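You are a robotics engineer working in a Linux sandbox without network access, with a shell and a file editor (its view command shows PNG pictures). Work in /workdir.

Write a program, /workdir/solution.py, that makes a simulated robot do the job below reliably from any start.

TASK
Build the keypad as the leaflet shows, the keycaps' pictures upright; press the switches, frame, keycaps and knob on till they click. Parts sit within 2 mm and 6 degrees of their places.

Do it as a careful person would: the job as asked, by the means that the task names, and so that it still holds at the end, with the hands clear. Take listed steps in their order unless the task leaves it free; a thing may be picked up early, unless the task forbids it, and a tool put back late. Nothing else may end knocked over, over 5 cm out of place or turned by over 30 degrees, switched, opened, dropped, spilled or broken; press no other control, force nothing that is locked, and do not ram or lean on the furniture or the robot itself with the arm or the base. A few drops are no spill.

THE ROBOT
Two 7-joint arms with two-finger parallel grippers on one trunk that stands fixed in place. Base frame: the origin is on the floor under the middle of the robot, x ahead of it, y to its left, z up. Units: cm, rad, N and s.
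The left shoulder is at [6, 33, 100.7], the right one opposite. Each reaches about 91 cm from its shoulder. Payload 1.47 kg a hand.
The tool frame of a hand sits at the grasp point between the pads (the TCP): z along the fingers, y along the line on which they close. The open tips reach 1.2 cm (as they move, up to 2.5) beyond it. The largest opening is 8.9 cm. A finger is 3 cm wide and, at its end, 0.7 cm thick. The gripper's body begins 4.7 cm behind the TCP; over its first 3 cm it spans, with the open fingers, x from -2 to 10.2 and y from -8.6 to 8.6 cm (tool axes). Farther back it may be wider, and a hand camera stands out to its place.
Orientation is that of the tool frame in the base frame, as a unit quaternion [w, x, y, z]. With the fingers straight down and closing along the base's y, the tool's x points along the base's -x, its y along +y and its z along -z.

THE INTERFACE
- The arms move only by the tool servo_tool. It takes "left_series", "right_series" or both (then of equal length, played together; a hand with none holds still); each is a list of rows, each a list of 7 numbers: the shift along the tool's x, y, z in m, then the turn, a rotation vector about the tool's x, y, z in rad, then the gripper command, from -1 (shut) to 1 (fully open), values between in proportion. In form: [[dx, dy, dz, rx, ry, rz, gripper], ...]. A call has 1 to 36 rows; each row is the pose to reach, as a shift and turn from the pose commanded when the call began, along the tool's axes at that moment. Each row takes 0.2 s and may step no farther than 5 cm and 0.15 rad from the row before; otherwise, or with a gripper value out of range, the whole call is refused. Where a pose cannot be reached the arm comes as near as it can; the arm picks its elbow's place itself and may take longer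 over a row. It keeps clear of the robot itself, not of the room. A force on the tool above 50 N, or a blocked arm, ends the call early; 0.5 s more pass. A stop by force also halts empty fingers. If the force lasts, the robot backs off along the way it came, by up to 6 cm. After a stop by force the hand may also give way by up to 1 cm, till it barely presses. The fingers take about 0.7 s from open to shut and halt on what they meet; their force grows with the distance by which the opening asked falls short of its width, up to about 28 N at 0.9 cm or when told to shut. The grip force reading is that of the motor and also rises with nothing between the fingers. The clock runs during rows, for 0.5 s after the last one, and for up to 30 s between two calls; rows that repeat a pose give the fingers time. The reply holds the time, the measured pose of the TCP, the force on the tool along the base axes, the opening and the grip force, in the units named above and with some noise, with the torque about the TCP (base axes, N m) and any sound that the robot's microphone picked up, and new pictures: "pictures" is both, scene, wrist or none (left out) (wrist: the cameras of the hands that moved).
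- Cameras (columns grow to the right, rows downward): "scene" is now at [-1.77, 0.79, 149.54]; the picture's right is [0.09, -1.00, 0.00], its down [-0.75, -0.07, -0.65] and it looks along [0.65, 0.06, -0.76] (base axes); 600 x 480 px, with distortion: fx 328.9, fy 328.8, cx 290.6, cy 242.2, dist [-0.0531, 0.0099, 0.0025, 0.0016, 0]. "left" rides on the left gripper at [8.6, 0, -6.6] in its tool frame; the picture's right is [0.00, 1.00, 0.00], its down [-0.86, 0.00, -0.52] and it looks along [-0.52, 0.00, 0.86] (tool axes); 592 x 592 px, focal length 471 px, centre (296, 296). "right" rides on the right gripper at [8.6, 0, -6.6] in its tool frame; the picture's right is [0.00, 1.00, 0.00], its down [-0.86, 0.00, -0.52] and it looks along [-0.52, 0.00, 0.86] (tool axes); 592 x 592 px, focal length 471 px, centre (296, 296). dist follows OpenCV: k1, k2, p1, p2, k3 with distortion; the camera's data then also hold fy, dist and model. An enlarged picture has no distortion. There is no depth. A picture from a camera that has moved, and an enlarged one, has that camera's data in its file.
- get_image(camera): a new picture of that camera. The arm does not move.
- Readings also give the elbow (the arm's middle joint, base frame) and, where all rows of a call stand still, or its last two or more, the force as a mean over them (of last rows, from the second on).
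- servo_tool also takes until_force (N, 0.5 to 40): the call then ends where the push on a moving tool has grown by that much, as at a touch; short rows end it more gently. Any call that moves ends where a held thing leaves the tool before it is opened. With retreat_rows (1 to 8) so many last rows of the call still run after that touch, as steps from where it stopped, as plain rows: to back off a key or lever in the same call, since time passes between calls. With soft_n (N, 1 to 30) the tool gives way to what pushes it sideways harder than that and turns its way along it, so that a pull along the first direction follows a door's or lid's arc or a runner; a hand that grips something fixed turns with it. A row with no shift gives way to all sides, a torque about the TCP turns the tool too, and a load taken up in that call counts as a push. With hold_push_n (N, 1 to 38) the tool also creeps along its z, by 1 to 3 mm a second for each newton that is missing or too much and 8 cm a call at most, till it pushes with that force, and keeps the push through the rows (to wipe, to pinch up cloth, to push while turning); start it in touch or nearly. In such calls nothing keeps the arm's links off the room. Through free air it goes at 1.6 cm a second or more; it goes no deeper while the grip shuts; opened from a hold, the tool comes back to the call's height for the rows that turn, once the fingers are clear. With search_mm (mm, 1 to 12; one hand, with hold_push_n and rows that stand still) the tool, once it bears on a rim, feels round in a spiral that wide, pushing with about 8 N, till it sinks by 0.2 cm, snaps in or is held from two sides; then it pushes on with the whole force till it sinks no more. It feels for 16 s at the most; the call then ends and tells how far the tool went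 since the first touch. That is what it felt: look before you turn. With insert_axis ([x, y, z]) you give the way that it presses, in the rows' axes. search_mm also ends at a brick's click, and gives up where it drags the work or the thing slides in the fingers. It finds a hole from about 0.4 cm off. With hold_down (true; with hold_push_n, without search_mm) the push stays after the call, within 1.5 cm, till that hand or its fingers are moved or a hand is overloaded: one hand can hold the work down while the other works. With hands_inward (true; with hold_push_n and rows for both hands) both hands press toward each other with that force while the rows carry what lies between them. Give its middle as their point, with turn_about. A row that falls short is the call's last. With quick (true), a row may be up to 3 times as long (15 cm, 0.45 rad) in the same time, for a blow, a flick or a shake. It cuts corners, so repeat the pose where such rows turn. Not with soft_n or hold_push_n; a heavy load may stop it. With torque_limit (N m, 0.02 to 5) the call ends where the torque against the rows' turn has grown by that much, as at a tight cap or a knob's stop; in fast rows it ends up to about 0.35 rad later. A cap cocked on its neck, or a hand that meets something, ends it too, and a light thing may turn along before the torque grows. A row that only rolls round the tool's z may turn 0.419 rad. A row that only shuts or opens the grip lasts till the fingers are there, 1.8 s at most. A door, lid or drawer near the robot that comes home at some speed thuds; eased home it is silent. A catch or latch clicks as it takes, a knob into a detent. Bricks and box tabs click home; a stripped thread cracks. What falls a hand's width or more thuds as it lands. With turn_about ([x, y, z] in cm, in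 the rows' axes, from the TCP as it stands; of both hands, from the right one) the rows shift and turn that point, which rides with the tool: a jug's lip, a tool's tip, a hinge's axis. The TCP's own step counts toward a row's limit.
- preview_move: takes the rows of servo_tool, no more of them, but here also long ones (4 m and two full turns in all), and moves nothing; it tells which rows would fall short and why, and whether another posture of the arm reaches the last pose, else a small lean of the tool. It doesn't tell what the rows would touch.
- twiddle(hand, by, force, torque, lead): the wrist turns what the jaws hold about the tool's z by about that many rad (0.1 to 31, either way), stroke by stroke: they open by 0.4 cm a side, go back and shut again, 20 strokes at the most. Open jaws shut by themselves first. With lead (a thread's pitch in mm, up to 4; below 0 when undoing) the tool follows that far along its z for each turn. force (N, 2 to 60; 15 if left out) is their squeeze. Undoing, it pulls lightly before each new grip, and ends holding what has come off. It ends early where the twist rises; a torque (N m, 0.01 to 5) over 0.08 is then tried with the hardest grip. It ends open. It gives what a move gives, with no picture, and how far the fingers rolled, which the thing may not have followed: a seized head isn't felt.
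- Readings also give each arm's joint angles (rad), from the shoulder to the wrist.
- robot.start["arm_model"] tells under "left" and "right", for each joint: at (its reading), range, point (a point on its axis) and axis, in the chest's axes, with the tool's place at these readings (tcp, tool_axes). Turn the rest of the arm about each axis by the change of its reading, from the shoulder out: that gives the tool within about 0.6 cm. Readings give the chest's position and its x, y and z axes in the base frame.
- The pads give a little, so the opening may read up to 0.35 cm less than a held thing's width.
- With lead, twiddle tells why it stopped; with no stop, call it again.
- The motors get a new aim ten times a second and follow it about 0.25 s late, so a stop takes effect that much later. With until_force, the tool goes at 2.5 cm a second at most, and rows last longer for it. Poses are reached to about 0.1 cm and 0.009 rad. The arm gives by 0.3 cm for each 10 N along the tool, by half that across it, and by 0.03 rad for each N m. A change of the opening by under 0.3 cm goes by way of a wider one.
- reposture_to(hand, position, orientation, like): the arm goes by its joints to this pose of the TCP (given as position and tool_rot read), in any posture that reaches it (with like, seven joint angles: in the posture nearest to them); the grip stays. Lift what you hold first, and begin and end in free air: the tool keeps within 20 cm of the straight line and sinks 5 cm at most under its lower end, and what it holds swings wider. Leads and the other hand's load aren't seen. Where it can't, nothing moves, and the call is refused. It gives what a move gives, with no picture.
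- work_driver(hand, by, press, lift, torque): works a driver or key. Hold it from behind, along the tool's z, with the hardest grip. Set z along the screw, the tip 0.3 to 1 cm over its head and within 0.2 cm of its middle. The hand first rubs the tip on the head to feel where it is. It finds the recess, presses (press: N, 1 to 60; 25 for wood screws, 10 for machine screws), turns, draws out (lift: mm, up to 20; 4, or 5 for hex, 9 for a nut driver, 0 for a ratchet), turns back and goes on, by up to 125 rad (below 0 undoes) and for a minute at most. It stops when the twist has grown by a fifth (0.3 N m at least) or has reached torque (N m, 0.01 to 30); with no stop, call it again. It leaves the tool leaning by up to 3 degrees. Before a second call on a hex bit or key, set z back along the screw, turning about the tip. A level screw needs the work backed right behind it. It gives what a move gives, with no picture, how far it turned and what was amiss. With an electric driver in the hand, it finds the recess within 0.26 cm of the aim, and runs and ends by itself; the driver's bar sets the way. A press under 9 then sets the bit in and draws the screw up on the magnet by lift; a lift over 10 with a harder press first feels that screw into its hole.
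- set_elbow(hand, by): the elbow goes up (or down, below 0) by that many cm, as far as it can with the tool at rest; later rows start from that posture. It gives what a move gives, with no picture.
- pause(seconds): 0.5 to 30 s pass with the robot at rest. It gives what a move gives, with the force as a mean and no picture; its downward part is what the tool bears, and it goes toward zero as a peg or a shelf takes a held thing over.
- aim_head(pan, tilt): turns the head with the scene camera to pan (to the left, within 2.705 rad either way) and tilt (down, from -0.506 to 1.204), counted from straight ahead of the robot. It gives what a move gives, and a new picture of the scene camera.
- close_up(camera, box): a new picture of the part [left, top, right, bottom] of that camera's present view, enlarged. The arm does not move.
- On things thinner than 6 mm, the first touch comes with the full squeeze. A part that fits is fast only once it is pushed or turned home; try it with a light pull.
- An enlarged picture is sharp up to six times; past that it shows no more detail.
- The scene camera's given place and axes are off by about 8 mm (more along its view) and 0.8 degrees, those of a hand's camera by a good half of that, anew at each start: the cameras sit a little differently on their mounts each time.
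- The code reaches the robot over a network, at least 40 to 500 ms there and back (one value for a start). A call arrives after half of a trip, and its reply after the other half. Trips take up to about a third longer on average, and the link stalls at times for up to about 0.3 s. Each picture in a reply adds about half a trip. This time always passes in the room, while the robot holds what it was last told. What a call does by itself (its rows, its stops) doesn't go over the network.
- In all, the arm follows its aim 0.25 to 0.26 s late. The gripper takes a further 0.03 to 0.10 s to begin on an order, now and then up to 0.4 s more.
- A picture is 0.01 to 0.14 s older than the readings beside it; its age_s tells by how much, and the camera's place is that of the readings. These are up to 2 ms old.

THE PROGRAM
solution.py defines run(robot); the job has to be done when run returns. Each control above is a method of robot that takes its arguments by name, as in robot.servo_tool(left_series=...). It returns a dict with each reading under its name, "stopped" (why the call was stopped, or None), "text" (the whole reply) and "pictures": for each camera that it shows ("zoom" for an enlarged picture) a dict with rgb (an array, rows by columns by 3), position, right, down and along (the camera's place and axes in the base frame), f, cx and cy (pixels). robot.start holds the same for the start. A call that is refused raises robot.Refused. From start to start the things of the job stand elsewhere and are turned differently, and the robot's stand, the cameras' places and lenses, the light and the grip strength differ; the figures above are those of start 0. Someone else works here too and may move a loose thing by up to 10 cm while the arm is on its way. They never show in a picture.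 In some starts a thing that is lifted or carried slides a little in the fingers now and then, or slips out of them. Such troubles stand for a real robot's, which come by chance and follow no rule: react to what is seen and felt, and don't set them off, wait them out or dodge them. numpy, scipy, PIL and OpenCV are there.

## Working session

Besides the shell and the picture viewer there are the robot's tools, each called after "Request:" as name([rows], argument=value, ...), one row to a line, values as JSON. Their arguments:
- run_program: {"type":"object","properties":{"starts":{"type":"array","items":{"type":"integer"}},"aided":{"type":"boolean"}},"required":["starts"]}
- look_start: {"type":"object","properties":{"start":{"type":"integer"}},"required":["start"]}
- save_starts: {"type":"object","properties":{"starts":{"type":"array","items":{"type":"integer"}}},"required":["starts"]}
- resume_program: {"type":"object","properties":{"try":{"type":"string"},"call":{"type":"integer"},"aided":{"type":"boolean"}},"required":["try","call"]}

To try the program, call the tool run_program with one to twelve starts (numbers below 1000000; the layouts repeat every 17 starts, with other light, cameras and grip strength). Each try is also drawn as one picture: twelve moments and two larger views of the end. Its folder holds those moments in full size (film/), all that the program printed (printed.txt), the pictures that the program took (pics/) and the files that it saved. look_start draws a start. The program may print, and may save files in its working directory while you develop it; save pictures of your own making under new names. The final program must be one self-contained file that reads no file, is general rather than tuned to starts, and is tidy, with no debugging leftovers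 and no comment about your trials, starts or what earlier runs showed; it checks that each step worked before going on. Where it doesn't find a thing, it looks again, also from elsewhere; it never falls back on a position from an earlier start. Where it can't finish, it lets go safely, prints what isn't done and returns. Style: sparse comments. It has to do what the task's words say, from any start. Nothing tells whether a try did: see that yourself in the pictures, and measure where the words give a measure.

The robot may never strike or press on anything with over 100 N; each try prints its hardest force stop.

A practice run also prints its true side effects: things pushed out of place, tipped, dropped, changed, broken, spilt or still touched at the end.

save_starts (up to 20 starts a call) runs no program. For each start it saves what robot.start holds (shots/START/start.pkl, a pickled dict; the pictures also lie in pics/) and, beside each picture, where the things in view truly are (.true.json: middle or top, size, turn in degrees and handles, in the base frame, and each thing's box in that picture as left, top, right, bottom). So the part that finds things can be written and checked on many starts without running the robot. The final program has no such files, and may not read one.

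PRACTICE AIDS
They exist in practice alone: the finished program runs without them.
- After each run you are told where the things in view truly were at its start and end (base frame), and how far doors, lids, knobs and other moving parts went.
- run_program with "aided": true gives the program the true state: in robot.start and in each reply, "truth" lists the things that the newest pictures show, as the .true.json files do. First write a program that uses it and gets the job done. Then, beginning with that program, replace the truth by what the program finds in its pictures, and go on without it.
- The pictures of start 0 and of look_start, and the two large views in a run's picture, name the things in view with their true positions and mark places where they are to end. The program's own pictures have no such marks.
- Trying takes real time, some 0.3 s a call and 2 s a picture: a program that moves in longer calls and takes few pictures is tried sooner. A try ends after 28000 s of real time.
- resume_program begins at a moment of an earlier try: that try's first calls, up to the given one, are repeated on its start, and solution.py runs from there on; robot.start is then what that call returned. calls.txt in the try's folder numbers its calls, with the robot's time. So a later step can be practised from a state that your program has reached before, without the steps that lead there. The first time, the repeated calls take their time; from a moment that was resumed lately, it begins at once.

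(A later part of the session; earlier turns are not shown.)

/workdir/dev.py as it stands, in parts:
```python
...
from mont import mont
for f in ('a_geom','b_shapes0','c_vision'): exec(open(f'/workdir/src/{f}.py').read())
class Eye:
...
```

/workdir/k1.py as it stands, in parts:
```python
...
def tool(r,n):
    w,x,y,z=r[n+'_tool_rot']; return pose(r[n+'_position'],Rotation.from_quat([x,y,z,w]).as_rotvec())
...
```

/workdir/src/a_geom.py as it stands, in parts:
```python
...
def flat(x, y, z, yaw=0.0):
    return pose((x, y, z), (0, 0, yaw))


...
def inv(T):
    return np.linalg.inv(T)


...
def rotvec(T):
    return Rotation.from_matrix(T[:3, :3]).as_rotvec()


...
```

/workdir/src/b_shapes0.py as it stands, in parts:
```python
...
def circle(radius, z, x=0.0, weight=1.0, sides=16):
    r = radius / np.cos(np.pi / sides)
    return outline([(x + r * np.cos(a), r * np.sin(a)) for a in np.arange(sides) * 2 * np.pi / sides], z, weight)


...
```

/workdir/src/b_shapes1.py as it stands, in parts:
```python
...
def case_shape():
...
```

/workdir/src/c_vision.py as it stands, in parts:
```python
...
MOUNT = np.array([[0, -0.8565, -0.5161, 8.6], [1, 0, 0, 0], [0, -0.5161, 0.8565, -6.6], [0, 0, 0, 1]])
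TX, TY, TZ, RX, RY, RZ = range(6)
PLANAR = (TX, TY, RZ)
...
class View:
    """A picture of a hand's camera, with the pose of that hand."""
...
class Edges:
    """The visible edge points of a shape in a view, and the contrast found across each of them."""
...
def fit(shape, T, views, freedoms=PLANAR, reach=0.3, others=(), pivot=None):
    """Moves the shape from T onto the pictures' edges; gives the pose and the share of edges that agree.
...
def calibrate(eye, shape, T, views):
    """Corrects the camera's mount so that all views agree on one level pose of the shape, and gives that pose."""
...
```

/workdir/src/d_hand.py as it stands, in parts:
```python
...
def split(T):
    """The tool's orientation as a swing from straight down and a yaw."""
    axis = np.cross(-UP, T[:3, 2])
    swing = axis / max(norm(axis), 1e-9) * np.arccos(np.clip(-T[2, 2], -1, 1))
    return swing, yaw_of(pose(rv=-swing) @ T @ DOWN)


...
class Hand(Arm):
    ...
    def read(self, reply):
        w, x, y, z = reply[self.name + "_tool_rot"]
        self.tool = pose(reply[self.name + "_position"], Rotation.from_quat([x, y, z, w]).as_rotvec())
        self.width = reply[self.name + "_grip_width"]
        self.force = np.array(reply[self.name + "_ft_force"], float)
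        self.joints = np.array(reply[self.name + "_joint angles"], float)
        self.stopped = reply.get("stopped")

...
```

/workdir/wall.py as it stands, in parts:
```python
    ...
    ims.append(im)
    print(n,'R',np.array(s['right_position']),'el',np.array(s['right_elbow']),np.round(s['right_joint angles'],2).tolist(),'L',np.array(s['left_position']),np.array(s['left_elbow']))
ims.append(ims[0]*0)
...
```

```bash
        self.robot = robot
        self.hands = [Hand(robot, "left"), Hand(robot, "right")]
        self.parts = make_parts()
        self.case, self.loose, self.built = self.parts[0], self.parts[1:], []
        self.keypad = self.case.shape
        self.bench = self.inside = self.site = None
        self.hand = right = self.hands[1]
        ahead = 68 * heading(robot.start["head pan, tilt"][0])
        self.hub = right.shoulder + heading(right.bearing(ahead)) * min(54, norm((ahead - right.shoulder)[:2]))
        self.hub[2] = TABLE + 28

    # ------------------------------------------------------------ moving about

    def rest_pose(self, hand):
        return tool_pose((56, 38, 102), 0.9) if hand.side > 0 else tool_pose((52, -29, 106), -0.4)

    def park(self, hand):
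        if not hand.parked:
            hand.opening = 2.0
            self.fly(hand, self.rest_pose(hand))
            hand.parked = True

    def use(self, hand):
        """Makes this the working hand; the other one waits aside."""
        if hand is not self.hand:
            self.park(self.hand)
        self.hand, hand.parked = hand, False
        if not hand.calibrated:
            self.set_camera(hand)

    def within_reach(self, hand, T, slack):
        for _ in range(80):
            if hand.slack(T) >= slack:
                break
            far = norm((T[:3, 3] - hand.shoulder)[:2]) > 45
            T = shift(*heading(hand.bearing(T[:3, 3])) * (-0.5 if far else 0.5)) @ T
        return T

    def inward(self, hand, T):
        """A pose near T at which the hand can turn without leaving the area that is known to be open."""
        for _ in range(12):
            if self.inside is None or self.inside(T[:3, 3]) > 4:
                break
            way = (self.hub - T[:3, 3]) * (1, 1, 0)
            T = shift(*way / norm(way)) @ T
        return self.within_reach(hand, T, 1.5)

    def fly(self, hand, T):
        """Takes the empty hand to T over everything."""
        start, end = (raised(P, max(0, CRUISE - P[2, 3])) for P in (hand.aim, T))
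        hand.go(self.within_reach(hand, start, 0.5), self.inward(hand, start))
        hand.travel(self.inward(hand, end))
        hand.go(self.within_reach(hand, end, min(0.5, hand.slack(T))), T)

    def carry(self, hand, part, held, T):
        """Takes the part to T, keeping it just clear of what lies on the way."""
        things = [p.corners(p.at) if not p.long else apply(p.at, p.shape.points) for p in self.known(part)]
        things = np.vstack(things + [apply(self.case.at, self.keypad.points)] * (part is not self.case))
        outline = np.vstack([apply(held, part.shape.points[::3]), [(x, y, 2.5) for x in (-1.5, 1.5) for y in (-2, 2)]])
        below = hand.aim[2, 3] - apply(hand.aim, outline)[:, 2].min()

        def floor(P):
            near = norm(things[:, None, :2] - apply(P, outline[::2])[:, :2], 2).min(1) < 3.5
            return things[near, 2].max(initial=RACK) + below + 0.6

        hand.go(raised(hand.aim, max(0.5, floor(hand.aim) - hand.aim[2, 3])), step=1.0)
        for stop in (self.inward(hand, hand.aim), self.inward(hand, T), T):
            if stop is T or norm((stop - hand.aim)[:2, 3]) + norm(rotvec(inv(stop) @ hand.aim)) > 0.3:
                hand.travel(raised(stop, RACK + below + 0.6 - stop[2, 3]), 2.5, floor)
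        hand.go(T, step=1.0)

    # ------------------------------------------------------------ finding the parts

    def known(self, but=None):
        return [p for p in self.loose if p.at is not None and p is not but]

    def outlines(self, but=None, margin=0.0):
        return [p.corners(p.at, margin) for p in self.known(but) + [self.case] if p is not but and p.at is not None]

    def look_round(self, hand, place, count):
        views = []
        for k in range(count):
            self.fly(hand, tool_pose(place, hand.bearing(place) + hand.side * (0.2 + 2 * np.pi * k / (count + 0.4))))
            hand.open_to(8.9, 1)
            views.append(hand.look())
        return views

    def spot_long(self, part, views, levels):
        """Searches the views for a long part, away from those that are known."""
        best = 0.4
        for view, z in itertools.product(views, levels):
            T, score = find(part, view, np.r_[view.tool[:2, 3] - 14 * view.tool[:2, 0], z], 32)
            others = [p for p in self.known(part) + [self.case] if p.long and p.at is not None and p is not part]
            if score > best and all(norm((T - p.at)[:2, 3]) > 2.5 for p in others):
                best, part.at = score, T
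            if best > 0.7:
                break

    def spot_small(self, hand, views, thorough=False):
        """Takes a close look at everything small in the views that is not yet known."""
        marks = sorted(((score, k, place) for k, view in enumerate(views)
                        for place, score in standouts(view, self.outlines(margin=0.8), thorough)), key=lambda m: -m[0])
        places = []
        for _, k, place in marks:
            reachable = min(norm((place - h.shoulder)[:2]) for h in self.hands) < 89
            if reachable and all(norm(place - other) > 1.8 for _, other in places):
                places.append((k, place))
        for k, place in sorted(places[:20], key=lambda m: -m[0]):
            if norm(hand.aim - views[k].tool) > 0.3:
                hand.travel(views[k].tool)
            self.identify(hand.look(self.loose[-1].corners(shift(*place), 0.9)), place)

    def identify(self, view, place):
        kinds = {p.name: p for p in self.loose if not p.long}
        icon, T, score = read_icon(view, place, 1.1)
        names = [icon] if score > 0.65 else ["switch", "knob"]
        found = [(*find(kinds[name], view, place, 1.1), name) for name in names if name in kinds]
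        T, score, name = max(found + [(None, 0.0, None)], key=lambda f: f[1])
        if score > 0.4 and not any(norm((T - p.at)[:2, 3]) < 1.2 for p in self.known()):
            same = [p for p in self.loose if p.name == name]
            free = [p for p in same if p.at is None]
            if free or len(same) == 1:
                (free or same)[0].at = T

    def locate(self, part, near):
        """Looks for a part from several places, first around where it should be."""
        part.at = None
        places = [near, self.hub] + [self.hub + 16 * heading(a) for a in np.arange(4) * np.pi / 2]
        for k, place in enumerate(places):
            hand = min((h for h in self.hands if h.calibrated), key=lambda h: norm(place - h.shoulder))
            self.use(hand)
            T = self.inward(hand, self.within_reach(hand, tool_pose((*place[:2], TABLE + 24), 0), 4))
            views = self.look_round(hand, T[:3, 3], 8 if k == 1 else 4)
            if part.long:
                self.spot_long(part, views, (TABLE,) if part is self.case else (RACK, TABLE))
            else:
                self.spot_small(hand, views, k > 1)
            if part.at is not None:
                return
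        raise Trouble(f"the {part.name} is not found")

    def set_camera(self, hand):
        """Finds how the hand's camera sits, from views all round the keypad."""
        views, hand.opening = [], 8.9
        for k in range(6):
            place = apply(self.case.at, (3.0 * (k % 3 - 1), 0, 16 if k % 2 else 10))
            T = tool_pose(place, hand.bearing(place) + hand.side * (0.3 + k))
            self.fly(hand, self.within_reach(hand, T, 1.5))
            views.append(hand.look())
        self.case.at = calibrate(hand, self.keypad, self.case.at, views)
        hand.calibrated = True
        return views

    def survey(self):
        left, right = self.hands
        left.unfold(self.rest_pose(left), 0.3)
        left.parked = True
        right.unfold(tool_pose(self.hub, right.bearing(self.hub) - 0.2), 0.5)
        views = []
        for offset in (0, 12, -12):
            views += self.look_round(right, self.hub + offset * heading(right.bearing(self.hub) + np.pi / 2), 8)
            self.spot_long(self.case, views[-8:], (TABLE,))
            if self.case.at is not None:
                break
        else:
            raise Trouble("the case is not found")
        close = self.set_camera(right)
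        if sum(strip_evidence(view, self.case.at) for view in views + close) < 0:
            self.case.at = self.case.at @ flat(0, 0, 0, np.pi)
        self.bench = Bench(self.hub, views + close)
        for part in self.loose:
            if part.long:
                self.spot_long(part, views[::-1], (RACK,))
        self.spot_small(right, views)
        for part in self.loose:
            if part.at is None:
                self.mark_area()
                self.locate(part, np.mean([p.at[:3, 3] for p in self.known() if p.long == part.long] + [self.hub], 0))
        self.mark_area()
        board = self.parts[2]
        for part in self.loose:
            if part.long:
                part.at = part.nearest(part.at, yaw_of(board.at))

    def mark_area(self):
        """The table is sure to be there between the parts, and the air to be free between them and the robot."""
        points = np.vstack(self.outlines())
        self.on_table = self.bench.depth(points)
        self.inside = self.bench.depth(np.vstack([points, self.hub] + [h.shoulder for h in self.hands]))

    def see_keypad(self, hand, view=None, others=()):
        """Brings the keypad's pose up to date; False if it was not where it had been."""
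        for reach in (0.3, 0.8):
            T, agree = fit(self.keypad, self.case.at, [view or hand.look()], reach=reach, others=others)
            if agree > 0.5:
                self.case.at = T
                return True
        return False

    # ------------------------------------------------------------ taking and putting down

    def cost(self, hand, T, grasp, room):
        """How awkward it is to grasp with the tool at T; from 10 up it is not safe."""
        slack = min(hand.slack(T), hand.slack(raised(T, 3)))
        clear = room(apply(T, grasp.footprint())).min()
        beyond = -self.inside(apply(T, grasp.body())).min()
        return (40 * (slack < 0.6) + 0.5 * max(0, 5 - slack) + 10 * (clear < 0.3) + 4 * max(0, 1.2 - clear)
                + 20 * (beyond > 7.5) + 0.5 * max(0, beyond - 4) + 2 * (abs(hand.roll(T) - 0.1) > 2.8)
                + 0.4 * (hand is not self.hand))

    def workers(self):
        return [h for h in self.hands if h.calibrated]

    def plan_fitting(self, part):
        """The best hand, pose of the part (of those that look alike) and grasp, with their cost."""
        room, plans = self.bench.room(self.outlines(part)), []
        turns = np.arange(0, 2 * np.pi - 0.01, part.period or np.pi / 6) if not part.long else [0]
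        for hand, turn, grasp in itertools.product(self.workers(), turns, fitting_grasps(part)):
            at = part.at @ flat(0, 0, 0, turn)
            take, give = at @ grasp.tool, self.case.at @ shift(*part.seat) @ grasp.tool
            cost = self.cost(hand, take, grasp, room if not part.long else lambda P: np.full(len(P), 9))
            cost += 0.2 * abs(hand.roll(take) - hand.roll(give)) + 2 * (abs(hand.roll(give) - 0.1) > 2.8)
            plans.append((cost + 40 * (hand.slack(give) < 1), hand, at, grasp))
        return min(plans, key=lambda p: p[0])

    def plan_moving(self, part):
        room = self.bench.room(self.outlines(part)) if part.name != "frame" else lambda P: np.full(len(P), 9)
        plans = [(self.cost(hand, part.at @ grasp.tool, grasp, room) + 2 * grasp.lean
                  + (0 if part.long else 6 * (grasp.width - part.grip[2])), hand, part.at, grasp)
                 for hand, grasp in itertools.product(self.workers(), moving_grasps(part))]
        return min(plans, key=lambda p: p[0])

    def take(self, hand, part, at, grasp):
        """Looks at the part from close by and grips it; gives its pose in the tool's frame."""
        self.use(hand)
        hand.opening = grasp.width + GAP
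        self.fly(hand, self.within_reach(hand, raised(at @ grasp.tool, 6 if part.long else 4), 0.6))
        T, score = find(part, hand.look(part.corners(at, 1.2)), at[:3, 3], 1.5)
        if score < 0.35:
            part.at = None
            raise Trouble(f"the {part.name} is not where it was")
        part.at = part.nearest(T, yaw_of(at))
        if norm((part.at - at)[:2, 3]) > 1 or abs(wrap(yaw_of(part.at) - yaw_of(at))) > 0.3:
            raise Trouble(f"the {part.name} has moved")
        G = part.at @ grasp.tool
        over = part.size[2] + 0.5 - (G[2, 3] - 2.5 - part.at[2, 3]) if not part.long else 1.5
        hand.go(raised(G, max(over, 1.5)), step=2)
        if not hand.move(G, step=0.3, until_force=4) and hand.tool[2, 3] > G[2, 3] + 0.15:
            raise Trouble(f"the fingers met something beside the {part.name}")
        hand.settle(G, [(0, 0, 2.5)], 0.1, 0.06, 6)
        held = inv(hand.tool) @ part.at
        hand.open_to(grasp.width - (0.7 if part.release else 0.9), 4)
        if not -0.4 < hand.width - (grasp.width if part.long else part.grip[2]) < 0.2 + (grasp.lean > 0.5) * 0.6:
            raise Trouble(f"the {part.name} is not gripped as it should be")
        nominal = inv(grasp.tool)
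        if abs(grasp.lean) < 0.01:
            held[:3, :3], held[1, 3] = nominal[:3, :3], nominal[1, 3]
        return held

    def let_go(self, hand, width):
        hand.open_to(width, 4)
        hand.go(raised(hand.aim, 0.6), step=0.3)
        hand.go(self.within_reach(hand, raised(hand.aim, 4), 0.5), step=1.5)

    def put(self, hand, part, held, T):
        """Sets the held part down at T."""
        G = T @ inv(held)
        self.carry(hand, part, held, raised(G, 2.4 if T[2, 3] < RACK else 0.8))
        hand.go(raised(G, 0.8), step=1.0)
        hand.move(raised(G, -0.15), step=0.15, until_force=2.5)
        part.at = T
        self.let_go(hand, hand.width + GAP)

    def free_place(self, hand, part, tool):
        """A level pose for the part on bare table, well within reach; tool is the tool's pose in its frame."""
        room = self.bench.room(self.outlines(part) + ([self.case.corners(self.site)] if self.site is not None else []))
        grid = np.array([(x, y, 0) for x in np.arange(-36, 36.0) for y in np.arange(-36, 36.0)]) + (*self.hub[:2], TABLE)
        far = norm((grid - hand.shoulder)[:, :2], 1)
        cost = (0.04 * norm(grid - part.at[:3, 3], 1) + 2 * np.maximum(0, 4.2 - room(grid))
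                + 2 * np.maximum(0, 1 - self.on_table(grid)) + np.maximum(0, far - 66) + np.maximum(0, 48 - far))
        return flat(*grid[cost.argmin()], yaw_of(part.at))

    def relocate(self, part):
        """Puts the part where it is easy to take."""
        cost, hand, at, grasp = self.plan_moving(part)
        if cost > 40:
            raise Trouble(f"the {part.name} is out of reach")
        held = self.take(hand, part, at, grasp)
        if part.name == "frame":
            T = part.at.copy()
            T[:3, 3] -= 11 * T[:3, 1] * np.sign(T[:3, 1] @ (T[:3, 3] - hand.shoulder))
            self.put(hand, part, held, T)
        else:
            self.put(hand, part, held, self.free_place(hand, part, grasp.tool))

    # ------------------------------------------------------------ the case

    def choose_site(self):
        """A place for the case that the hands reach well, facing the robot, with the fewest parts in the way."""
        hands = {min(self.hands, key=lambda h: norm(p.at[:3, 3] - h.shoulder)) for p in self.loose}
        for hand in hands:
            if not hand.calibrated:
                self.use(hand)
        small = np.array([p.at[:3, 3] for p in self.loose if not p.long])
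        room = self.bench.room([p.corners(p.at) for p in self.loose if p.long])
        grid = np.array([(x, y, 0) for x in np.arange(-25, 25.0) for y in np.arange(-25, 25.0)]) + (*self.hub[:2], TABLE)
        rim = np.array([(x, y, 0) for x in np.linspace(-7.6, 7.6, 9) for y in (-2.6, 0, 2.6)])
        front, sites = np.arctan2(self.hub[1], self.hub[0]) - np.pi / 2, []
        for turn in np.linspace(-1.5, 1.5, 13):
            R = flat(0, 0, 0, front + turn)
            P = grid[:, None] + apply(R, rim)
            far = np.array([norm((P[:, [4, 22]] - h.shoulder)[..., :2], 2) for h in hands])
            gap = norm(np.maximum(0, np.abs(apply(inv(R), small - grid[:, None])[..., :2]) - (7.6, 2.6)), 2)
            cost = (0.7 * abs(turn) + 3 * np.maximum(0, far.max((0, 2)) - 66) + 3 * np.maximum(0, 44 - far.min((0, 2)))
                    + 6 * np.maximum(0, 2 - room(P).min(1)) + 4 * np.maximum(0, -1 - self.on_table(P).min(1))
                    + (3 * (gap < 2.6) + 0.4 * np.clip(4 - gap, 0, 1.4)).sum(1))
            sites.append((cost.min(), shift(*grid[cost.argmin()]) @ R))
        self.site = min(sites, key=lambda s: s[0])[1]

    def in_the_way(self):
        return [p for p in self.known() if not p.long
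                and norm(np.maximum(0, np.abs(apply(inv(self.site), p.at[:3, 3])[:2]) - (7.6, 2.6))) < 2.6]

    def place_case(self):
        _, hand, at, grasp = self.plan_moving(self.case)
        self.put(hand, self.case, self.take(hand, self.case, at, grasp), self.site)
        self.check_keypad(hand)

    def check_keypad(self, hand):
        hand.opening = 8.9
        place = apply(self.case.at, (0, 0, 11))
        self.fly(hand, tool_pose(place, min((yaw_of(self.case.at) + s * np.pi / 2 for s in (-1, 1)),
                                            key=lambda yaw: abs(hand.roll(tool_pose(place, yaw)) - hand.joints[6]))))
        view = hand.look()
        if not self.see_keypad(hand, view):
            raise Trouble("the keypad is not where it was")
        return view

    # ------------------------------------------------------------ fitting

    def sight(self, hand, part, held):
        """Looks at the held part over its seat; gives its pose in the tool's frame, or None if it has slid."""
        seat = shift(*part.seat)
        aside = 0 if not part.long else 6 * np.sign(apply(inv(self.case.at), hand.aim[:3, 3])[1])
        self.carry(hand, part, held, self.case.at @ shift(0, aside, 5 if part.long else 3) @ seat @ inv(held))
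        view = hand.look()
        close = view if part.long else hand.look(np.vstack([part.corners(hand.tool @ held, 0.5),
                                                            part.corners(self.case.at @ seat, 1.5)]))
        T, agree = fit(part.shape, hand.tool @ held, [close], part.freedoms, 0.25)
        if not self.see_keypad(hand, view, [(part.shape, T)]):
            raise Trouble("the keypad is not where it was")
        slide = inv(hand.tool @ held) @ T
        if agree < 0.45 or norm(slide[:3, 3]) > 0.2:
            return None
        if not part.long:
            base = self.parts[2] if part.name == "knob" else self.parts[3] if part.name == "switch" else None
            self.case.at = fit(self.keypad, self.case.at, [close], (TX, TY), 0.05, [(part.shape, T)])[0]
        return inv(hand.tool) @ T

    def touch(self, hand, x, yaw, height):
        """Feels the keypad with the shut fingers; gives by how much it is higher there than it should be."""
        G = self.case.at @ tool_pose((x, 0, height + tip_length(0)), yaw)
        G = min((G, G @ flat(0, 0, 0, np.pi)), key=lambda T: abs(hand.roll(T) - hand.joints[6]))
        hand.opening = 0
        hand.go(raised(hand.aim, max(0, TABLE + 7.5 - hand.aim[2, 3])))
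        hand.travel(raised(G, TABLE + 7.5 - G[2, 3]))
        hand.go(raised(G, 1.5), step=2)
        hand.move(raised(G, 0.4), step=0.3, until_force=2.5)
        if not hand.stopped:
            hand.move(raised(G, -0.3), step=0.08, until_force=2.5)
        return hand.tool[2, 3] - G[2, 3]

    def lay(self, hand, part, held):
        G = self.case.at @ shift(z=part.release) @ inv(held)
        ends = apply(held, [(-6.4, 0, 0), (6.4, 0, 0)])
        hand.go(raised(G, 3), raised(G, part.entry - part.release), step=1.5)
        hand.settle(raised(G, part.entry - part.release), ends, 0.045)
        if hand.move(G, step=0.3, until_force=3):
            hand.settle(G, ends, 0.03, 0.05)
        self.let_go(hand, part.grip[2] + 0.7)
        top = part.seat[2] + part.face[0, 2]
        spots = {"pad": (-4.3, 4.3), "board": (-4.3, 2.3), "plate": (-5.5, 3.2)}[part.name]
        highs = [self.touch(hand, x, np.pi / 2 * (part.name == "plate"), top) for x in spots]
        if max(np.abs(highs)) > 0.12:
            raise Trouble(f"the {part.name} does not lie flat in its place")

    def press(self, hand, part, held):
        G = self.case.at @ shift(*part.seat) @ inv(held)
        marks = apply(held, [(-6.4, 0, 0), (6.4, 0, 0)] if part.long else [(0, 0, 0)])
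        start, clicks = raised(G, part.entry - part.seat[2]), hand.clicks
        hand.go(raised(G, 3), start, step=1.5)
        hand.settle(start, marks, 0.04 if part.long else 0.025)
        for force in (14, 12):
            if hand.clicks == clicks:
                hand.move(raised(G, -1), step=0.1, until_force=force)
        self.let_go(hand, part.grip[2] + 0.9)
        if hand.clicks == clicks:
            raise Trouble(f"the {part.name} did not click")

    def install(self, part):
        cost, hand, at, grasp = self.plan_fitting(part)
        if cost >= 10:
            self.relocate(part)
            cost, hand, at, grasp = self.plan_fitting(part)
        held = self.take(hand, part, at, grasp)
        seen = self.sight(hand, part, held)
        if seen is None:
            self.put(hand, part, held, self.free_place(hand, part, grasp.tool))
            raise Trouble(f"the {part.name} slid in the fingers")
        (self.lay if part.release else self.press)(hand, part, seen)
        self.loose.remove(part)
        self.built.append(part)
        self.keypad = self.keypad.plus(part.shape, part.seat)

    def attempt(self, part, step):
        """Does a step, finding the part anew after each mishap."""
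        for _ in range(4):
            near = part.at[:3, 3]
            try:
                return step()
            except Trouble as trouble:
                print(trouble)
                if STRICT:
                    raise
                self.let_go(self.hand, max(self.hand.opening, self.hand.width + 1))
                if part.at is None:
                    self.locate(part, near)
        raise Trouble(f"the {part.name} could not be fitted")

    def steps(self):
        yield self.survey
        yield self.choose_site
        for part in self.in_the_way():
            yield lambda: self.attempt(part, lambda: self.relocate(part))
        yield lambda: self.attempt(self.case, self.place_case)
        for part in list(self.loose):
            yield lambda: self.attempt(part, lambda: self.install(part))
        yield lambda: self.park(self.hand)
STRICT = False
E
cat > src/x_dev.py <<'E'
import pickle, time, sys, os, traceback
np.set_printoptions(precision=2,suppress=True,linewidth=170)
LOG=[]; OUT=[]
def P(*a): OUT.append(' '.join(map(str,a)))
class Rec:
    def __init__(s,robot): s._r=robot; s.start=robot.start; s.Refused=robot.Refused; s.n=0; s.seen=[]; s.t=0
    def __getattr__(s,k):
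        f=getattr(s._r,k)
        def g(**kw):
            r=f(**kw); s.n+=1; s.t=r.get('time_s',s.t)
            if r.get('truth'): s.seen=r['truth']
            q=dict(r)
            if q.get('pictures'): q['pictures']={c:{**p,'rgb':cv2.imencode('.jpg',p['rgb'],[1,97])[1]} for c,p in q['pictures'].items()}
            LOG.append((k,kw,q))
            ex=[l for l in r['text'].split('\n') if not l.startswith(('time_s','left_','right_','chest','head pan','left joints','right joints')) and 'times; it has' not in l and 'as much as was asked' not in l]
            if ex and k not in('get_image','close_up'): P('      #',s.n,k,' / '.join(ex)[:200])
            return r
        return g
def desc(T): return 'None' if T is None else f"{T[:3,3].round(2)}rv{np.degrees(rotvec(T)).round(1)}"
def short(a):
    if isinstance(a,Part): return a.name
    if isinstance(a,Hand): return a.name[0].upper()
    if isinstance(a,Grasp): return f'G(w{a.width:.2f},l{a.lean:.2f})'
    if isinstance(a,np.ndarray): return desc(a) if a.shape==(4,4) else str(a.round(2)) if a.size<7 else '.'
    if isinstance(a,(tuple,list)): return '('+','.join(map(short,a))+')' if len(a)<6 else '.'
    if isinstance(a,(float,np.floating)): return f'{a:.3f}'
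    if isinstance(a,(str,int,bool,type(None),np.bool_)): return str(a)
    return '.'
REC=[None]
def trace(owner,name,args=True,ind='  '):
    f=getattr(owner,name) if not isinstance(owner,dict) else owner[name]
    def g(*a,**k):
        try: r=f(*a,**k)
        except Trouble as e: P(ind+name,REC[0].n,'TROUBLE',e); raise
        P(ind+name,REC[0].n,*([short(x) for x in a if short(x)!='.'] if args else []),'->',short(r)); return r
    if isinstance(owner,dict): owner[name]=g
    else: setattr(owner,name,g)
def truth_near(job,part,T):
    ts=[t for t in REC[0].seen if t['name'] not in('parts rest','leaflet') and norm(np.subtract(t['centre'][:2],T[:2,3]))<9]
    out=[]
    for t in ts:
        c=apply(inv(T),t['centre']); out.append(f"{t['name'].split()[-1]}({c[0]:.1f},{c[1]:.1f},z{t['foot_top_z'][0]-72:.1f}-{t['foot_top_z'][1]-72:.1f},y{np.degrees(wrap(np.radians(t['yaw'])-yaw_of(T))):.0f},t{t['tilt']})")
    P('    truth',*out)
def run(robot):
    rec=REC[0]=Rec(robot); t0=time.process_time()
    for n in 'take put sight touch plan_fitting plan_moving locate see_keypad set_camera'.split(): trace(Job,n,n in('take','put','locate','plan_fitting','plan_moving','touch'))
    trace(Hand,'settle',False,'    ')
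    trace(globals(),'find',True,'    ')
    f0=fit
    def fit2(shape,T,views,*a,**k):
        r=f0(shape,T,views,*a,**k)
        if sys._getframe(1).f_code.co_name in DEV_FITS: P('    fit',sys._getframe(1).f_code.co_name,desc(inv(T)@r[0]),round(r[1],2))
        return r
    globals()['fit']=fit2
    try: main(rec)
    except Exception: P(traceback.format_exc()[-1500:]); print(traceback.format_exc()[-700:])
    finally:
        pickle.dump(LOG,open('log.pkl','wb')); open('trace.txt','w').write('\n'.join(OUT)+'\n'); print('calls',rec.n,'cpu',round(time.process_time()-t0))
DEV_FITS=('sight','see_keypad','press','lay','seated','held_pose')
def checkpoint(job,k):
    st={'parts':[p.at for p in job.parts],'built':[job.parts.index(p) for p in job.built],'mounts':[(h.mount,h.calibrated,h.parked,h.opening) for h in job.hands],'hand':job.hands.index(job.hand),'site':job.site,'hub':job.hub,
        'bench':job.bench and (job.bench.origin,job.bench.fixed),'area':getattr(job,'area',None),'start':{k:v for k,v in REC[0].start.items() if k in('arm_model','chest position','head pan, tilt','pictures')}}
    pickle.dump(st,open(f'cp{REC[0].n+BASE[0]}.pkl','wb')); P('== checkpoint',REC[0].n+BASE[0],'t',REC[0].t,k)
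BASE=[0]
def restore(robot,path):
    st=pickle.load(open(path,'rb')); robot.start={**robot.start,**st['start']}; job=Job(robot); BASE[0]=int(path.split('cp')[-1][:-4])
    for p,T in zip(job.parts,st['parts']): p.at=T
    for i in st['built']:
        p=job.parts[i]; job.loose.remove(p); job.built.append(p); job.keypad=job.keypad.plus(p.shape,p.seat)
    for h,m in zip(job.hands,st['mounts']): h.mount,h.calibrated,h.parked,h.opening=m
    job.hand=job.hands[st['hand']]; job.site=st['site']; job.hub=st['hub']
    job.bench=Bench.__new__(Bench); job.bench.origin,job.bench.fixed=st['bench']; job.mark_area(st['area'])
    return job
def main(robot):
    job=restore(robot,RESUME) if RESUME else Job(robot)
    for k,step in enumerate(job.steps()):
        step(); checkpoint(job,len(job.built))
        if job.built: truth_near(job,None,job.case.at)
        if k==0 and not RESUME:
            for h in job.hands: P('mount',desc(inv(MOUNT)@h.mount))
            for p in job.parts: P('  ',p.name,desc(p.at))
        if len(job.built)>=STOP_AT: break
E
python3 - <<'E'
s=open('/workdir/src/f_job.py').read()
s=s.replace('''    def mark_area(self):
        """The table is sure to be there between the parts, and the air to be free between them and the robot."""
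        points = np.vstack(self.outlines())
''','''    def mark_area(self, points):
        """The table is sure to be there between the parts, and the air to be free between them and the robot."""
        self.area = points
''').replace('self.mark_area()','self.mark_area(np.vstack(self.outlines()))')
s=s.replace('''        yield self.survey
        yield self.choose_site
        for part in self.in_the_way():
            yield lambda: self.attempt(part, lambda: self.relocate(part))
        yield lambda: self.attempt(self.case, self.place_case)
''','''        if self.bench is None:
            yield self.survey
        if self.site is None:
            yield self.choose_site
        for part in self.in_the_way():
            yield lambda: self.attempt(part, lambda: self.relocate(part))
        if norm(self.case.at - self.site) > 1:
            yield lambda: self.attempt(self.case, self.place_case)
''')
open('/workdir/src/f_job.py','w').write(s)
E
cat > b.sh <<'E'
# usage: sh b.sh [RESUME path or None] [STOP_AT] [STRICT]
cd /workdir; cat src/a_geom.py src/b_shapes0.py src/b_shapes1.py src/c_vision.py src/d_hand.py src/e_parts.py src/e_find.py src/f_job.py src/x_dev.py > solution.py
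echo "RESUME=${1:-None}; STOP_AT=${2:-99}; STRICT=${3:-False}" >> solution.py; python3 -m py_compile solution.py
E
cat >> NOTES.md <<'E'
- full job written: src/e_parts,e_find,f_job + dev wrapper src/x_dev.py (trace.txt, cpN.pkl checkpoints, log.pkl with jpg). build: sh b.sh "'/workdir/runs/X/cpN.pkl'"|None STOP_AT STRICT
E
sh b.sh None 99 True; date
```

```text
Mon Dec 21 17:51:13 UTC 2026
```

Request:
run_program(starts=[0], aided=true)

```text
start 0: the program ran to its end; ended at 322 s after 178 calls; force stops 0; side effects: none; picture: runs/020_start0/film.png
truly, at the start (base frame, cm): keypad case middle [62.7, 7.6, 72.9], turned -57.0 degrees; damping pad middle [54.7, 27.1, 73.9], turned -83.0 degrees; circuit board middle [61.6, 27.9, 74.9], turned -83.0 degrees; brass plate middle [69.1, 28.9, 73.9], turned -83.0 degrees; key switch middle [51.1, 0.9, 72.8], turned -30.0 degrees; keycap middle [76.6, -16.0, 72.6], turned 117.0 degrees; key switch middle [60.3, -8.9, 72.8], turned -7.0 degrees; keycap middle [63.5, -14.2, 72.6], turned 42.0 degrees; key switch middle [81.7, -18.6, 72.8], turned 104.0 degrees; keycap middle [71.7, -15.4, 72.6], turned 127.0 degrees; key switch middle [63.9, -5.9, 72.8], turned -73.0 degrees; keycap middle [55.8, -15.0, 72.6], turned 18.0 degrees; key switch middle [68.1, -9.6, 72.8], turned 114.0 degrees; keycap middle [63.8, -22.0, 72.6], turned 102.0 degrees; top frame middle [77.8, 29.9, 74.2], turned -83.0 degrees; volume knob middle [80.8, -3.7, 72.9], turned -125.0 degrees
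truly, at the end (base frame, cm): keypad case middle [56.5, 4.1, 72.9], turned -80.0 degrees; circuit board middle [61.6, 27.9, 74.9], turned -83.0 degrees; brass plate middle [69.1, 28.9, 73.9], turned -83.0 degrees; key switch middle [51.1, 0.9, 72.8], turned -30.0 degrees; keycap middle [76.6, -16.0, 72.6], turned 117.0 degrees; key switch middle [60.3, -8.9, 72.8], turned -7.0 degrees; keycap middle [63.5, -14.2, 72.6], turned 42.0 degrees; key switch middle [81.7, -18.6, 72.8], turned 104.0 degrees; keycap middle [71.7, -15.4, 72.6], turned 127.0 degrees; key switch middle [63.9, -5.9, 72.8], turned -73.0 degrees; keycap middle [55.8, -15.0, 72.6], turned 18.0 degrees; key switch middle [68.1, -9.6, 72.8], turned 114.0 degrees; keycap middle [63.8, -22.0, 72.6], turned 102.0 degrees; top frame middle [77.8, 29.9, 74.2], turned -83.0 degrees; volume knob middle [80.8, -3.7, 72.9], turned -125.0 degrees; parts rest middle [66.6, 28.6, 72.9], turned -83.0 degrees
the left hand did not get through (None)
pose(place, min((yaw_of(self.case.at) + s * np.pi / 2 for s in (-1, 1)),
    ~~~~~~~~^^^^^^^^^^^^^^^^^^^^^^^^^^^^^^^^^^^^^^^^^^^^^^^^^^^^^^^^^^^^^^^^^^^^^^^^^^^^^^^^^^^^
                                        key=lambda yaw: abs(hand.roll(tool_pose(place, yaw)) - hand.joints[6]))))
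                                        ^^^^^^^^^^^^^^^^^^^^^^^^^^^^^^^^^^^^^^^^^^^^^^^^^^^^^^^^^^^^^^^^^^^^^^^^^
  File "solution.py", line 988, in fly
    hand.travel(self.inward(hand, end))
    ~~~~~~~~~~~^^^^^^^^^^^^^^^^^^^^^^^^
  File "solution.py", line 627, in travel
    raise Trouble(f"the {self.name} hand did not get through ({self.stopped})")
<run_path>.Trouble: the left hand did not get through (None)

calls 178 cpu 70
```

```bash
cd /workdir; cut -c1-190 runs/020_start0/trace.txt | head -90
```

```text
    find 50 case [64.59  1.02 72.  ] 32 -> ([62.29  7.07 72.  ]rv[  0.    0.  123.6],0.765)
  set_camera 76 -> .
    find 76 pad [53.67  9.91 73.8 ] 32 -> ([53.27 26.22 73.8 ]rv[ 0.   0.  99.3],0.801)
    find 76 board [53.67  9.91 73.8 ] 32 -> ([60.11 27.22 73.8 ]rv[  0.    0.  -80.2],0.634)
    find 76 board [43.72  7.59 73.8 ] 32 -> ([60.97 25.78 73.8 ]rv[  0.   0. -81.],0.529)
    find 76 board [37.84 -0.76 73.8 ] 32 -> (None,0.000)
    find 76 board [ 39.35 -10.98  73.8 ] 32 -> (None,0.000)
    find 76 board [ 47.26 -17.23  73.8 ] 32 -> (None,0.000)
    find 76 board [ 57.58 -16.58  73.8 ] 32 -> (None,0.000)
    find 76 board [64.4  -9.15 73.8 ] 32 -> ([61.38  8.28 73.8 ]rv[  0.    0.  -55.1],0.130)
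    find 76 board [64.59  1.02 73.8 ] 32 -> ([59.91 26.09 73.8 ]rv[  0.    0.  -79.9],0.417)
    find 76 plate [53.67  9.91 73.8 ] 32 -> ([67.43 28.29 73.8 ]rv[  0.    0.  -79.8],0.559)
    find 76 plate [43.72  7.59 73.8 ] 32 -> ([40.63 31.84 73.8 ]rv[0.  0.  3.5],0.286)
    find 76 plate [37.84 -0.76 73.8 ] 32 -> ([30.58  2.22 73.8 ]rv[  0.    0.  168.4],0.183)
    find 76 plate [ 39.35 -10.98  73.8 ] 32 -> ([30.05  7.35 73.8 ]rv[0.  0.  2.2],0.205)
    find 76 plate [ 47.26 -17.23  73.8 ] 32 -> (None,0.000)
    find 76 plate [ 57.58 -16.58  73.8 ] 32 -> (None,0.000)
    find 76 plate [64.4  -9.15 73.8 ] 32 -> ([96.27 -9.29 73.8 ]rv[ 0.   0.  65.5],0.284)
    find 76 plate [64.59  1.02 73.8 ] 32 -> ([92.09  4.55 73.8 ]rv[  -0.    -0.  -169.5],0.261)
    find 76 frame [53.67  9.91 73.8 ] 32 -> ([61.41  6.88 73.8 ]rv[  0.    0.  125.7],0.450)
    find 76 frame [43.72  7.59 73.8 ] 32 -> ([62.51  6.52 73.8 ]rv[  0.    0.  124.8],0.379)
    find 76 frame [37.84 -0.76 73.8 ] 32 -> ([31.84 14.41 73.8 ]rv[0.  0.  2.8],0.306)
    find 76 frame [ 39.35 -10.98  73.8 ] 32 -> ([29.69  6.42 73.8 ]rv[  0.    0.  173.9],0.250)
    find 76 frame [ 47.26 -17.23  73.8 ] 32 -> ([ 54.21 -48.82  73.8 ]rv[ 0.   0.  93.2],0.208)
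    find 76 frame [ 57.58 -16.58  73.8 ] 32 -> ([61.59  8.34 73.8 ]rv[  0.    0.  124.6],0.410)
    find 76 frame [64.4  -9.15 73.8 ] 32 -> ([60.63  8.12 73.8 ]rv[  0.    0.  124.7],0.458)
    find 76 frame [64.59  1.02 73.8 ] 32 -> ([61.2   6.31 73.8 ]rv[  0.    0.  125.3],0.497)
    find 78 switch [63.86 -6.11 72.  ] 1.100 -> ([63.89 -6.03 72.  ]rv[ 0.   0.  19.9],0.975)
    find 78 knob [63.86 -6.11 72.  ] 1.100 -> ([64.21 -5.89 72.  ]rv[0. 0. 0.],0.006)
    find 79 switch [86.46 44.89 72.  ] 1.100 -> ([85.95 43.94 72.  ]rv[ 0.   0.  58.4],0.000)
    find 79 knob [86.46 44.89 72.  ] 1.100 -> ([85.98 43.51 72.  ]rv[0. 0. 0.],0.000)
    find 81 chat [15.96 -0.01 72.  ] 1.100 -> ([15.39 -0.11 72.  ]rv[  0.    0.  149.5],0.657)
    find 82 switch [20.76 11.59 72.  ] 1.100 -> (None,0.000)
    find 82 knob [20.76 11.59 72.  ] 1.100 -> (None,0.000)
    find 84 chat [ 56.88 -15.13  72.  ] 1.100 -> ([ 56.79 -15.18  72.  ]rv[ 0.   0.  19.9],0.981)
    find 85 switch [ 22.48 -25.53  72.  ] 1.100 -> ([ 22.52 -26.24  72.  ]rv[ 0.   0.  27.6],0.062)
    find 85 knob [ 22.48 -25.53  72.  ] 1.100 -> ([ 23.66 -25.93  72.  ]rv[0. 0. 0.],0.004)
    find 87 switch [20.7   7.38 72.  ] 1.100 -> ([21.47  6.78 72.  ]rv[0.  0.  3.2],0.000)
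    find 87 knob [20.7   7.38 72.  ] 1.100 -> (None,0.000)
    find 88 switch [  4.7  -29.82  72.  ] 1.100 -> ([  4.5 -29.8  72. ]rv[ 0.   0.  27.8],0.000)
    find 88 knob [  4.7  -29.82  72.  ] 1.100 -> ([  5.84 -29.25  72.  ]rv[0. 0. 0.],0.000)
    find 90 camera [ 64.07 -12.88  72.  ] 1.100 -> ([ 64.11 -13.11  72.  ]rv[ 0.   0.  43.2],0.974)
    find 91 switch [  9.07 -47.68  72.  ] 1.100 -> ([  8.51 -48.22  72.  ]rv[ 0.   0.  49.8],0.000)
    find 91 knob [  9.07 -47.68  72.  ] 1.100 -> ([  9.31 -47.04  72.  ]rv[0. 0. 0.],0.000)
    find 92 switch [70.07 -3.28 72.  ] 1.100 -> ([68.83 -3.47 72.  ]rv[0. 0. 2.],0.032)
    find 92 knob [70.07 -3.28 72.  ] 1.100 -> ([70.21 -3.07 72.  ]rv[0. 0. 0.],0.188)
    find 94 switch [60.36 -7.94 72.  ] 1.100 -> ([60.22 -8.   72.  ]rv[ 0.   0.  85.5],0.853)
    find 94 knob [60.36 -7.94 72.  ] 1.100 -> ([60.57 -8.12 72.  ]rv[0. 0. 0.],0.009)
    find 97 microphone [ 75.61 -14.53  72.  ] 1.100 -> ([ 76.04 -14.61  72.  ]rv[  0.    0.  119.7],0.950)
    find 98 switch [ 80.81 -16.93  72.  ] 1.100 -> ([ 80.97 -16.88  72.  ]rv[ 0.   0.  20.5],0.633)
    find 98 knob [ 80.81 -16.93  72.  ] 1.100 -> ([ 80.26 -16.31  72.  ]rv[0. 0. 0.],0.012)
    find 99 switch [79.81 -2.33 72.  ] 1.100 -> ([78.51 -2.03 72.  ]rv[0.  0.  0.6],0.012)
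    find 99 knob [79.81 -2.33 72.  ] 1.100 -> ([79.7  -2.27 72.  ]rv[0. 0. 0.],0.526)
    find 100 exit [ 63.41 -20.73  72.  ] 1.100 -> ([ 63.75 -21.12  72.  ]rv[  0.    0.  104.6],0.911)
    find 101 switch [ 91.81 -49.53  72.  ] 1.100 -> ([ 91.9  -49.89  72.  ]rv[ 0.   0.  45.5],0.000)
    find 101 knob [ 91.81 -49.53  72.  ] 1.100 -> ([ 90.56 -48.92  72.  ]rv[0. 0. 0.],0.001)
    find 104 switch [67.53 -9.22 72.  ] 1.100 -> ([67.66 -9.24 72.  ]rv[ 0.   0.  26.2],0.734)
    find 104 knob [67.53 -9.22 72.  ] 1.100 -> ([67.98 -9.06 72.  ]rv[0. 0. 0.],0.007)
    find 105 switch [50.53  0.58 72.  ] 1.100 -> ([50.36  0.71 72.  ]rv[ 0.   0.  62.3],0.952)
    find 105 knob [50.53  0.58 72.  ] 1.100 -> ([50.68  1.   72.  ]rv[0. 0. 0.],0.011)
    find 106 screen [ 70.93 -14.82  72.  ] 1.100 -> ([ 71.43 -14.9   72.  ]rv[  0.    0.  129.9],0.914)
    find 128 frame [63.39 20.86 73.8 ] 32 -> ([76.13 30.49 73.8 ]rv[ 0.   0.  99.9],0.794)
  locate 128 frame [58.08 19.45 80.35] -> None
== checkpoint 128 t 220.3 0
mount [ 0. -0.  0.]rv[-0.  0.  0.]
mount [0.06 0.49 0.17]rv[ 1.6  0.5 -1.7]
   case [62.68  7.28 72.  ]rv[  0.    0.  -54.7]
   pad [53.27 26.22 73.8 ]rv[  0.    0.  -80.7]
   board [60.11 27.22 73.8 ]rv[  0.    0.  -80.2]
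   plate [67.43 28.29 73.8 ]rv[  0.    0.  -79.8]
   switch [63.89 -6.03 72.  ]rv[ 0.   0.  19.9]
   switch [60.22 -8.   72.  ]rv[ 0.   0.  85.5]
   switch [ 80.97 -16.88  72.  ]rv[ 0.   0.  20.5]
   switch [67.66 -9.24 72.  ]rv[ 0.   0.  26.2]
   switch [50.36  0.71 72.  ]rv[ 0.   0.  62.3]
   frame [76.13 30.49 73.8 ]rv[  0.    0.  -80.1]
   microphone [ 76.04 -14.61  72.  ]rv[  0.    0.  119.7]
   camera [ 64.11 -13.11  72.  ]rv[ 0.   0.  43.2]
   screen [ 71.43 -14.9   72.  ]rv[  0.    0.  129.9]
   chat [ 56.79 -15.18  72.  ]rv[ 0.   0.  19.9]
   exit [ 63.75 -21.12  72.  ]rv[  0.    0.  104.6]
   knob [79.7  -2.27 72.  ]rv[0. 0. 0.]
  set_camera 159 -> .
== checkpoint 159 t 280.5 0
  plan_moving 159 case -> (0.000,L,[62.73  7.63 72.  ]rv[  0.   0. -57.],G(w1.25,l0.00))
    find 163 case [62.73  7.63 72.  ] 1.500 -> ([62.72  7.62 72.  ]rv[  0.   0. 123.],0.919)
    settle 165 -> True
  take 166 L case [62.73  7.63 72.  ]rv[  0.   0. -57.] G(w1.25,l0.00) -> [-0.05 -1.98  3.16]rv[180.  -0.   0.]
  put 175 L case [-0.05 -1.98  3.16]rv[180.  -0.   0.] [56.51  4.05 72.  ]rv[  0.    0.  -80.1] -> None
      # 178 servo_tool left hand out of reach, approached as far as the arm can: row 13 (row 13: the arm would meet the other arm; short by 0.0 cm and 0.105 rad)
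```

```bash
cd /workdir; export OMP_NUM_THREADS=1; cat > lib.py <<'E'
import pickle, numpy as np, cv2, sys, glob, json, time
np.set_printoptions(precision=3,suppress=True,linewidth=170)
for f in ('a_geom','b_shapes0','b_shapes1','c_vision','d_hand','e_parts','e_find','f_job'): exec(compile(open(f'/workdir/src/{f}.py').read(),f,'exec'))
class Eye:
    def __init__(s): s.mount=MOUNT.copy()
def toolT(r,h):
    q=r[h+'_tool_rot']; T=np.eye(4); T[:3,:3]=Rotation.from_quat([q[1],q[2],q[3],q[0]]).as_matrix(); T[:3,3]=r[h+'_position']; return T
def desc(T): return 'None' if T is None else f"{T[:3,3].round(3)}rv{np.degrees(rotvec(T)).round(2)}"
def eyes_of(run,cp=None):
    E={'left':Eye(),'right':Eye()}; fs=sorted(glob.glob(f'/workdir/runs/{run}/cp*.pkl'),key=lambda f:int(f.split('cp')[-1][:-4]))
    if fs:
        st=pickle.load(open(fs[-1],'rb')); E['left'].mount=st['mounts'][0][0]; E['right'].mount=st['mounts'][1][0]
    return E
def load(run,eyes=None,lo=0,hi=1e9):
    eyes=eyes or eyes_of(run); out={}; last=None
    for n,(k,kw,r) in enumerate(pickle.load(open(f'/workdir/runs/{run}/log.pkl','rb')),1):
        if 'left_position' in r: last=r
        for c,p in (r.get('pictures') or {}).items():
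            if not lo<=n<=hi: continue
            h=kw['camera']; p={**p,'rgb':cv2.imdecode(p['rgb'],1)} if p['rgb'].ndim<3 else p
            v=View(p,toolT(last,h),last[h+'_grip_width'],eyes[h]); v.hand=h; v.truth=r.get('truth'); v.n=n; out[n]=v
    return out
def draw(v,items=(),k=1,gain=None):
    im=v.rgb[:,:,::-1].astype(np.float32); im=np.clip(im*(gain or 115/im.mean()),0,255).astype(np.uint8)
    im=cv2.resize(im,None,fx=k,fy=k,interpolation=cv2.INTER_CUBIC if k>1 else cv2.INTER_AREA)
    for sh,T,*o in items:
        e=Edges(sh,T,v,0.1,o[0] if o else ())
        for u in e.uv: cv2.circle(im,tuple(np.rint(((u+.5)*k-.5)*8).astype(int)),6,(0,0,255),-1,cv2.LINE_AA,3)
    cv2.putText(im,str(v.n),(4,16),0,0.55,(0,255,255),1)
    return im
def sheet(ims,cols,path='/workdir/v/a.png'):
    ims=list(ims); ims+=[ims[0]*0]*(-len(ims)%cols); cv2.imwrite(path,np.vstack([np.hstack(ims[i:i+cols]) for i in range(0,len(ims),cols)]))
def tpose(t): return flat(t['centre'][0],t['centre'][1],t['foot_top_z'][0],np.radians(t['yaw']))
E
cat > t2.py <<'E'
from lib import *
E={'left':Eye(),'right':Eye()}; vs=list(load('020_start0',E,51,76).values()); C=case_shape(); T=flat(62.29,7.07,72,np.radians(123.6)); ims=[]
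for v in vs:
    S,a=fit(C,T,[v],PLANAR+(TZ,),0.6); print(v.n,v.tool[:3,3],round(split(v.tool)[1],2),desc(S),round(a,2)); ims.append(draw(v,[(C,S)],0.8))
sheet(ims,3)
for i in range(3): T=calibrate(E['right'],C,T,vs); print(desc(T),desc(inv(MOUNT)@E['right'].mount))
L=pickle.load(open('runs/020_start0/log.pkl','rb'))
for k,kw,r in L[-3:]: print(r['left_position'],r['left_elbow'],r['left_joint angles'],r['right_position'],r['right_elbow'],r['right_joint angles'])
E
python3 t2.py
```

```text
55 [63.93  4.54 81.98] 0.27 [62.741  7.122 72.086]rv[  0.     0.   123.66] 0.58
60 [62.25  7.04 88.01] -0.68 [62.424  7.403 72.011]rv[  0.     0.   123.63] 0.46
64 [60.63  9.52 82.  ] -1.64 [62.409  7.245 72.003]rv[  0.     0.   123.34] 0.47
68 [63.99  4.58 87.92] -2.72 [62.544  6.998 72.01 ]rv[  0.     0.   123.59] 0.46
72 [62.34  7.1  82.03] 2.6 [62.939  7.329 72.103]rv[  0.     0.   123.44] 0.69
76 [60.63  9.56 88.01] 1.65 [62.66   7.315 72.306]rv[  0.     0.   123.33] 0.85
[62.684  7.275 72.   ]rv[  0.     0.   125.31] [0.058 0.487 0.171]rv[ 1.58  0.53 -1.69]
[62.893  7.346 72.   ]rv[  0.     0.   123.26] [-0.09   0.346  0.464]rv[ 0.62 -0.03  0.25]
[62.71   7.625 72.   ]rv[  0.     0.   123.24] [-0.086  0.333  0.458]rv[ 0.57 -0.03  0.27]
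[54.55, 3.69, 83.01] [13.68, 9.51, 117.03] [1.452, 0.911, -1.182, 1.74, 0.923, 1.164, -1.408] [52.05, -28.95, 106.03] [17.4, -10.0, 116.0] [1.292, 1.105, -2.035, 1.749, 1.0, 1.89, 2.875]
[55.84, 3.94, 82.99] [14.32, 8.54, 115.3] [1.438, 0.991, -1.237, 1.691, 0.998, 1.225, 1.391] [52.05, -28.95, 106.03] [17.32, -10.2, 115.46] [1.292, 1.105, -2.035, 1.749, 1.0, 1.888, 2.875]
[56.5, 4.03, 82.89] [14.54, 7.77, 113.35] [1.435, 1.065, -1.292, 1.658, 1.065, 1.285, 3.058] [52.05, -28.95, 106.03] [17.32, -10.2, 115.46] [1.292, 1.105, -2.035, 1.749, 0.998, 1.888, 2.875]
```

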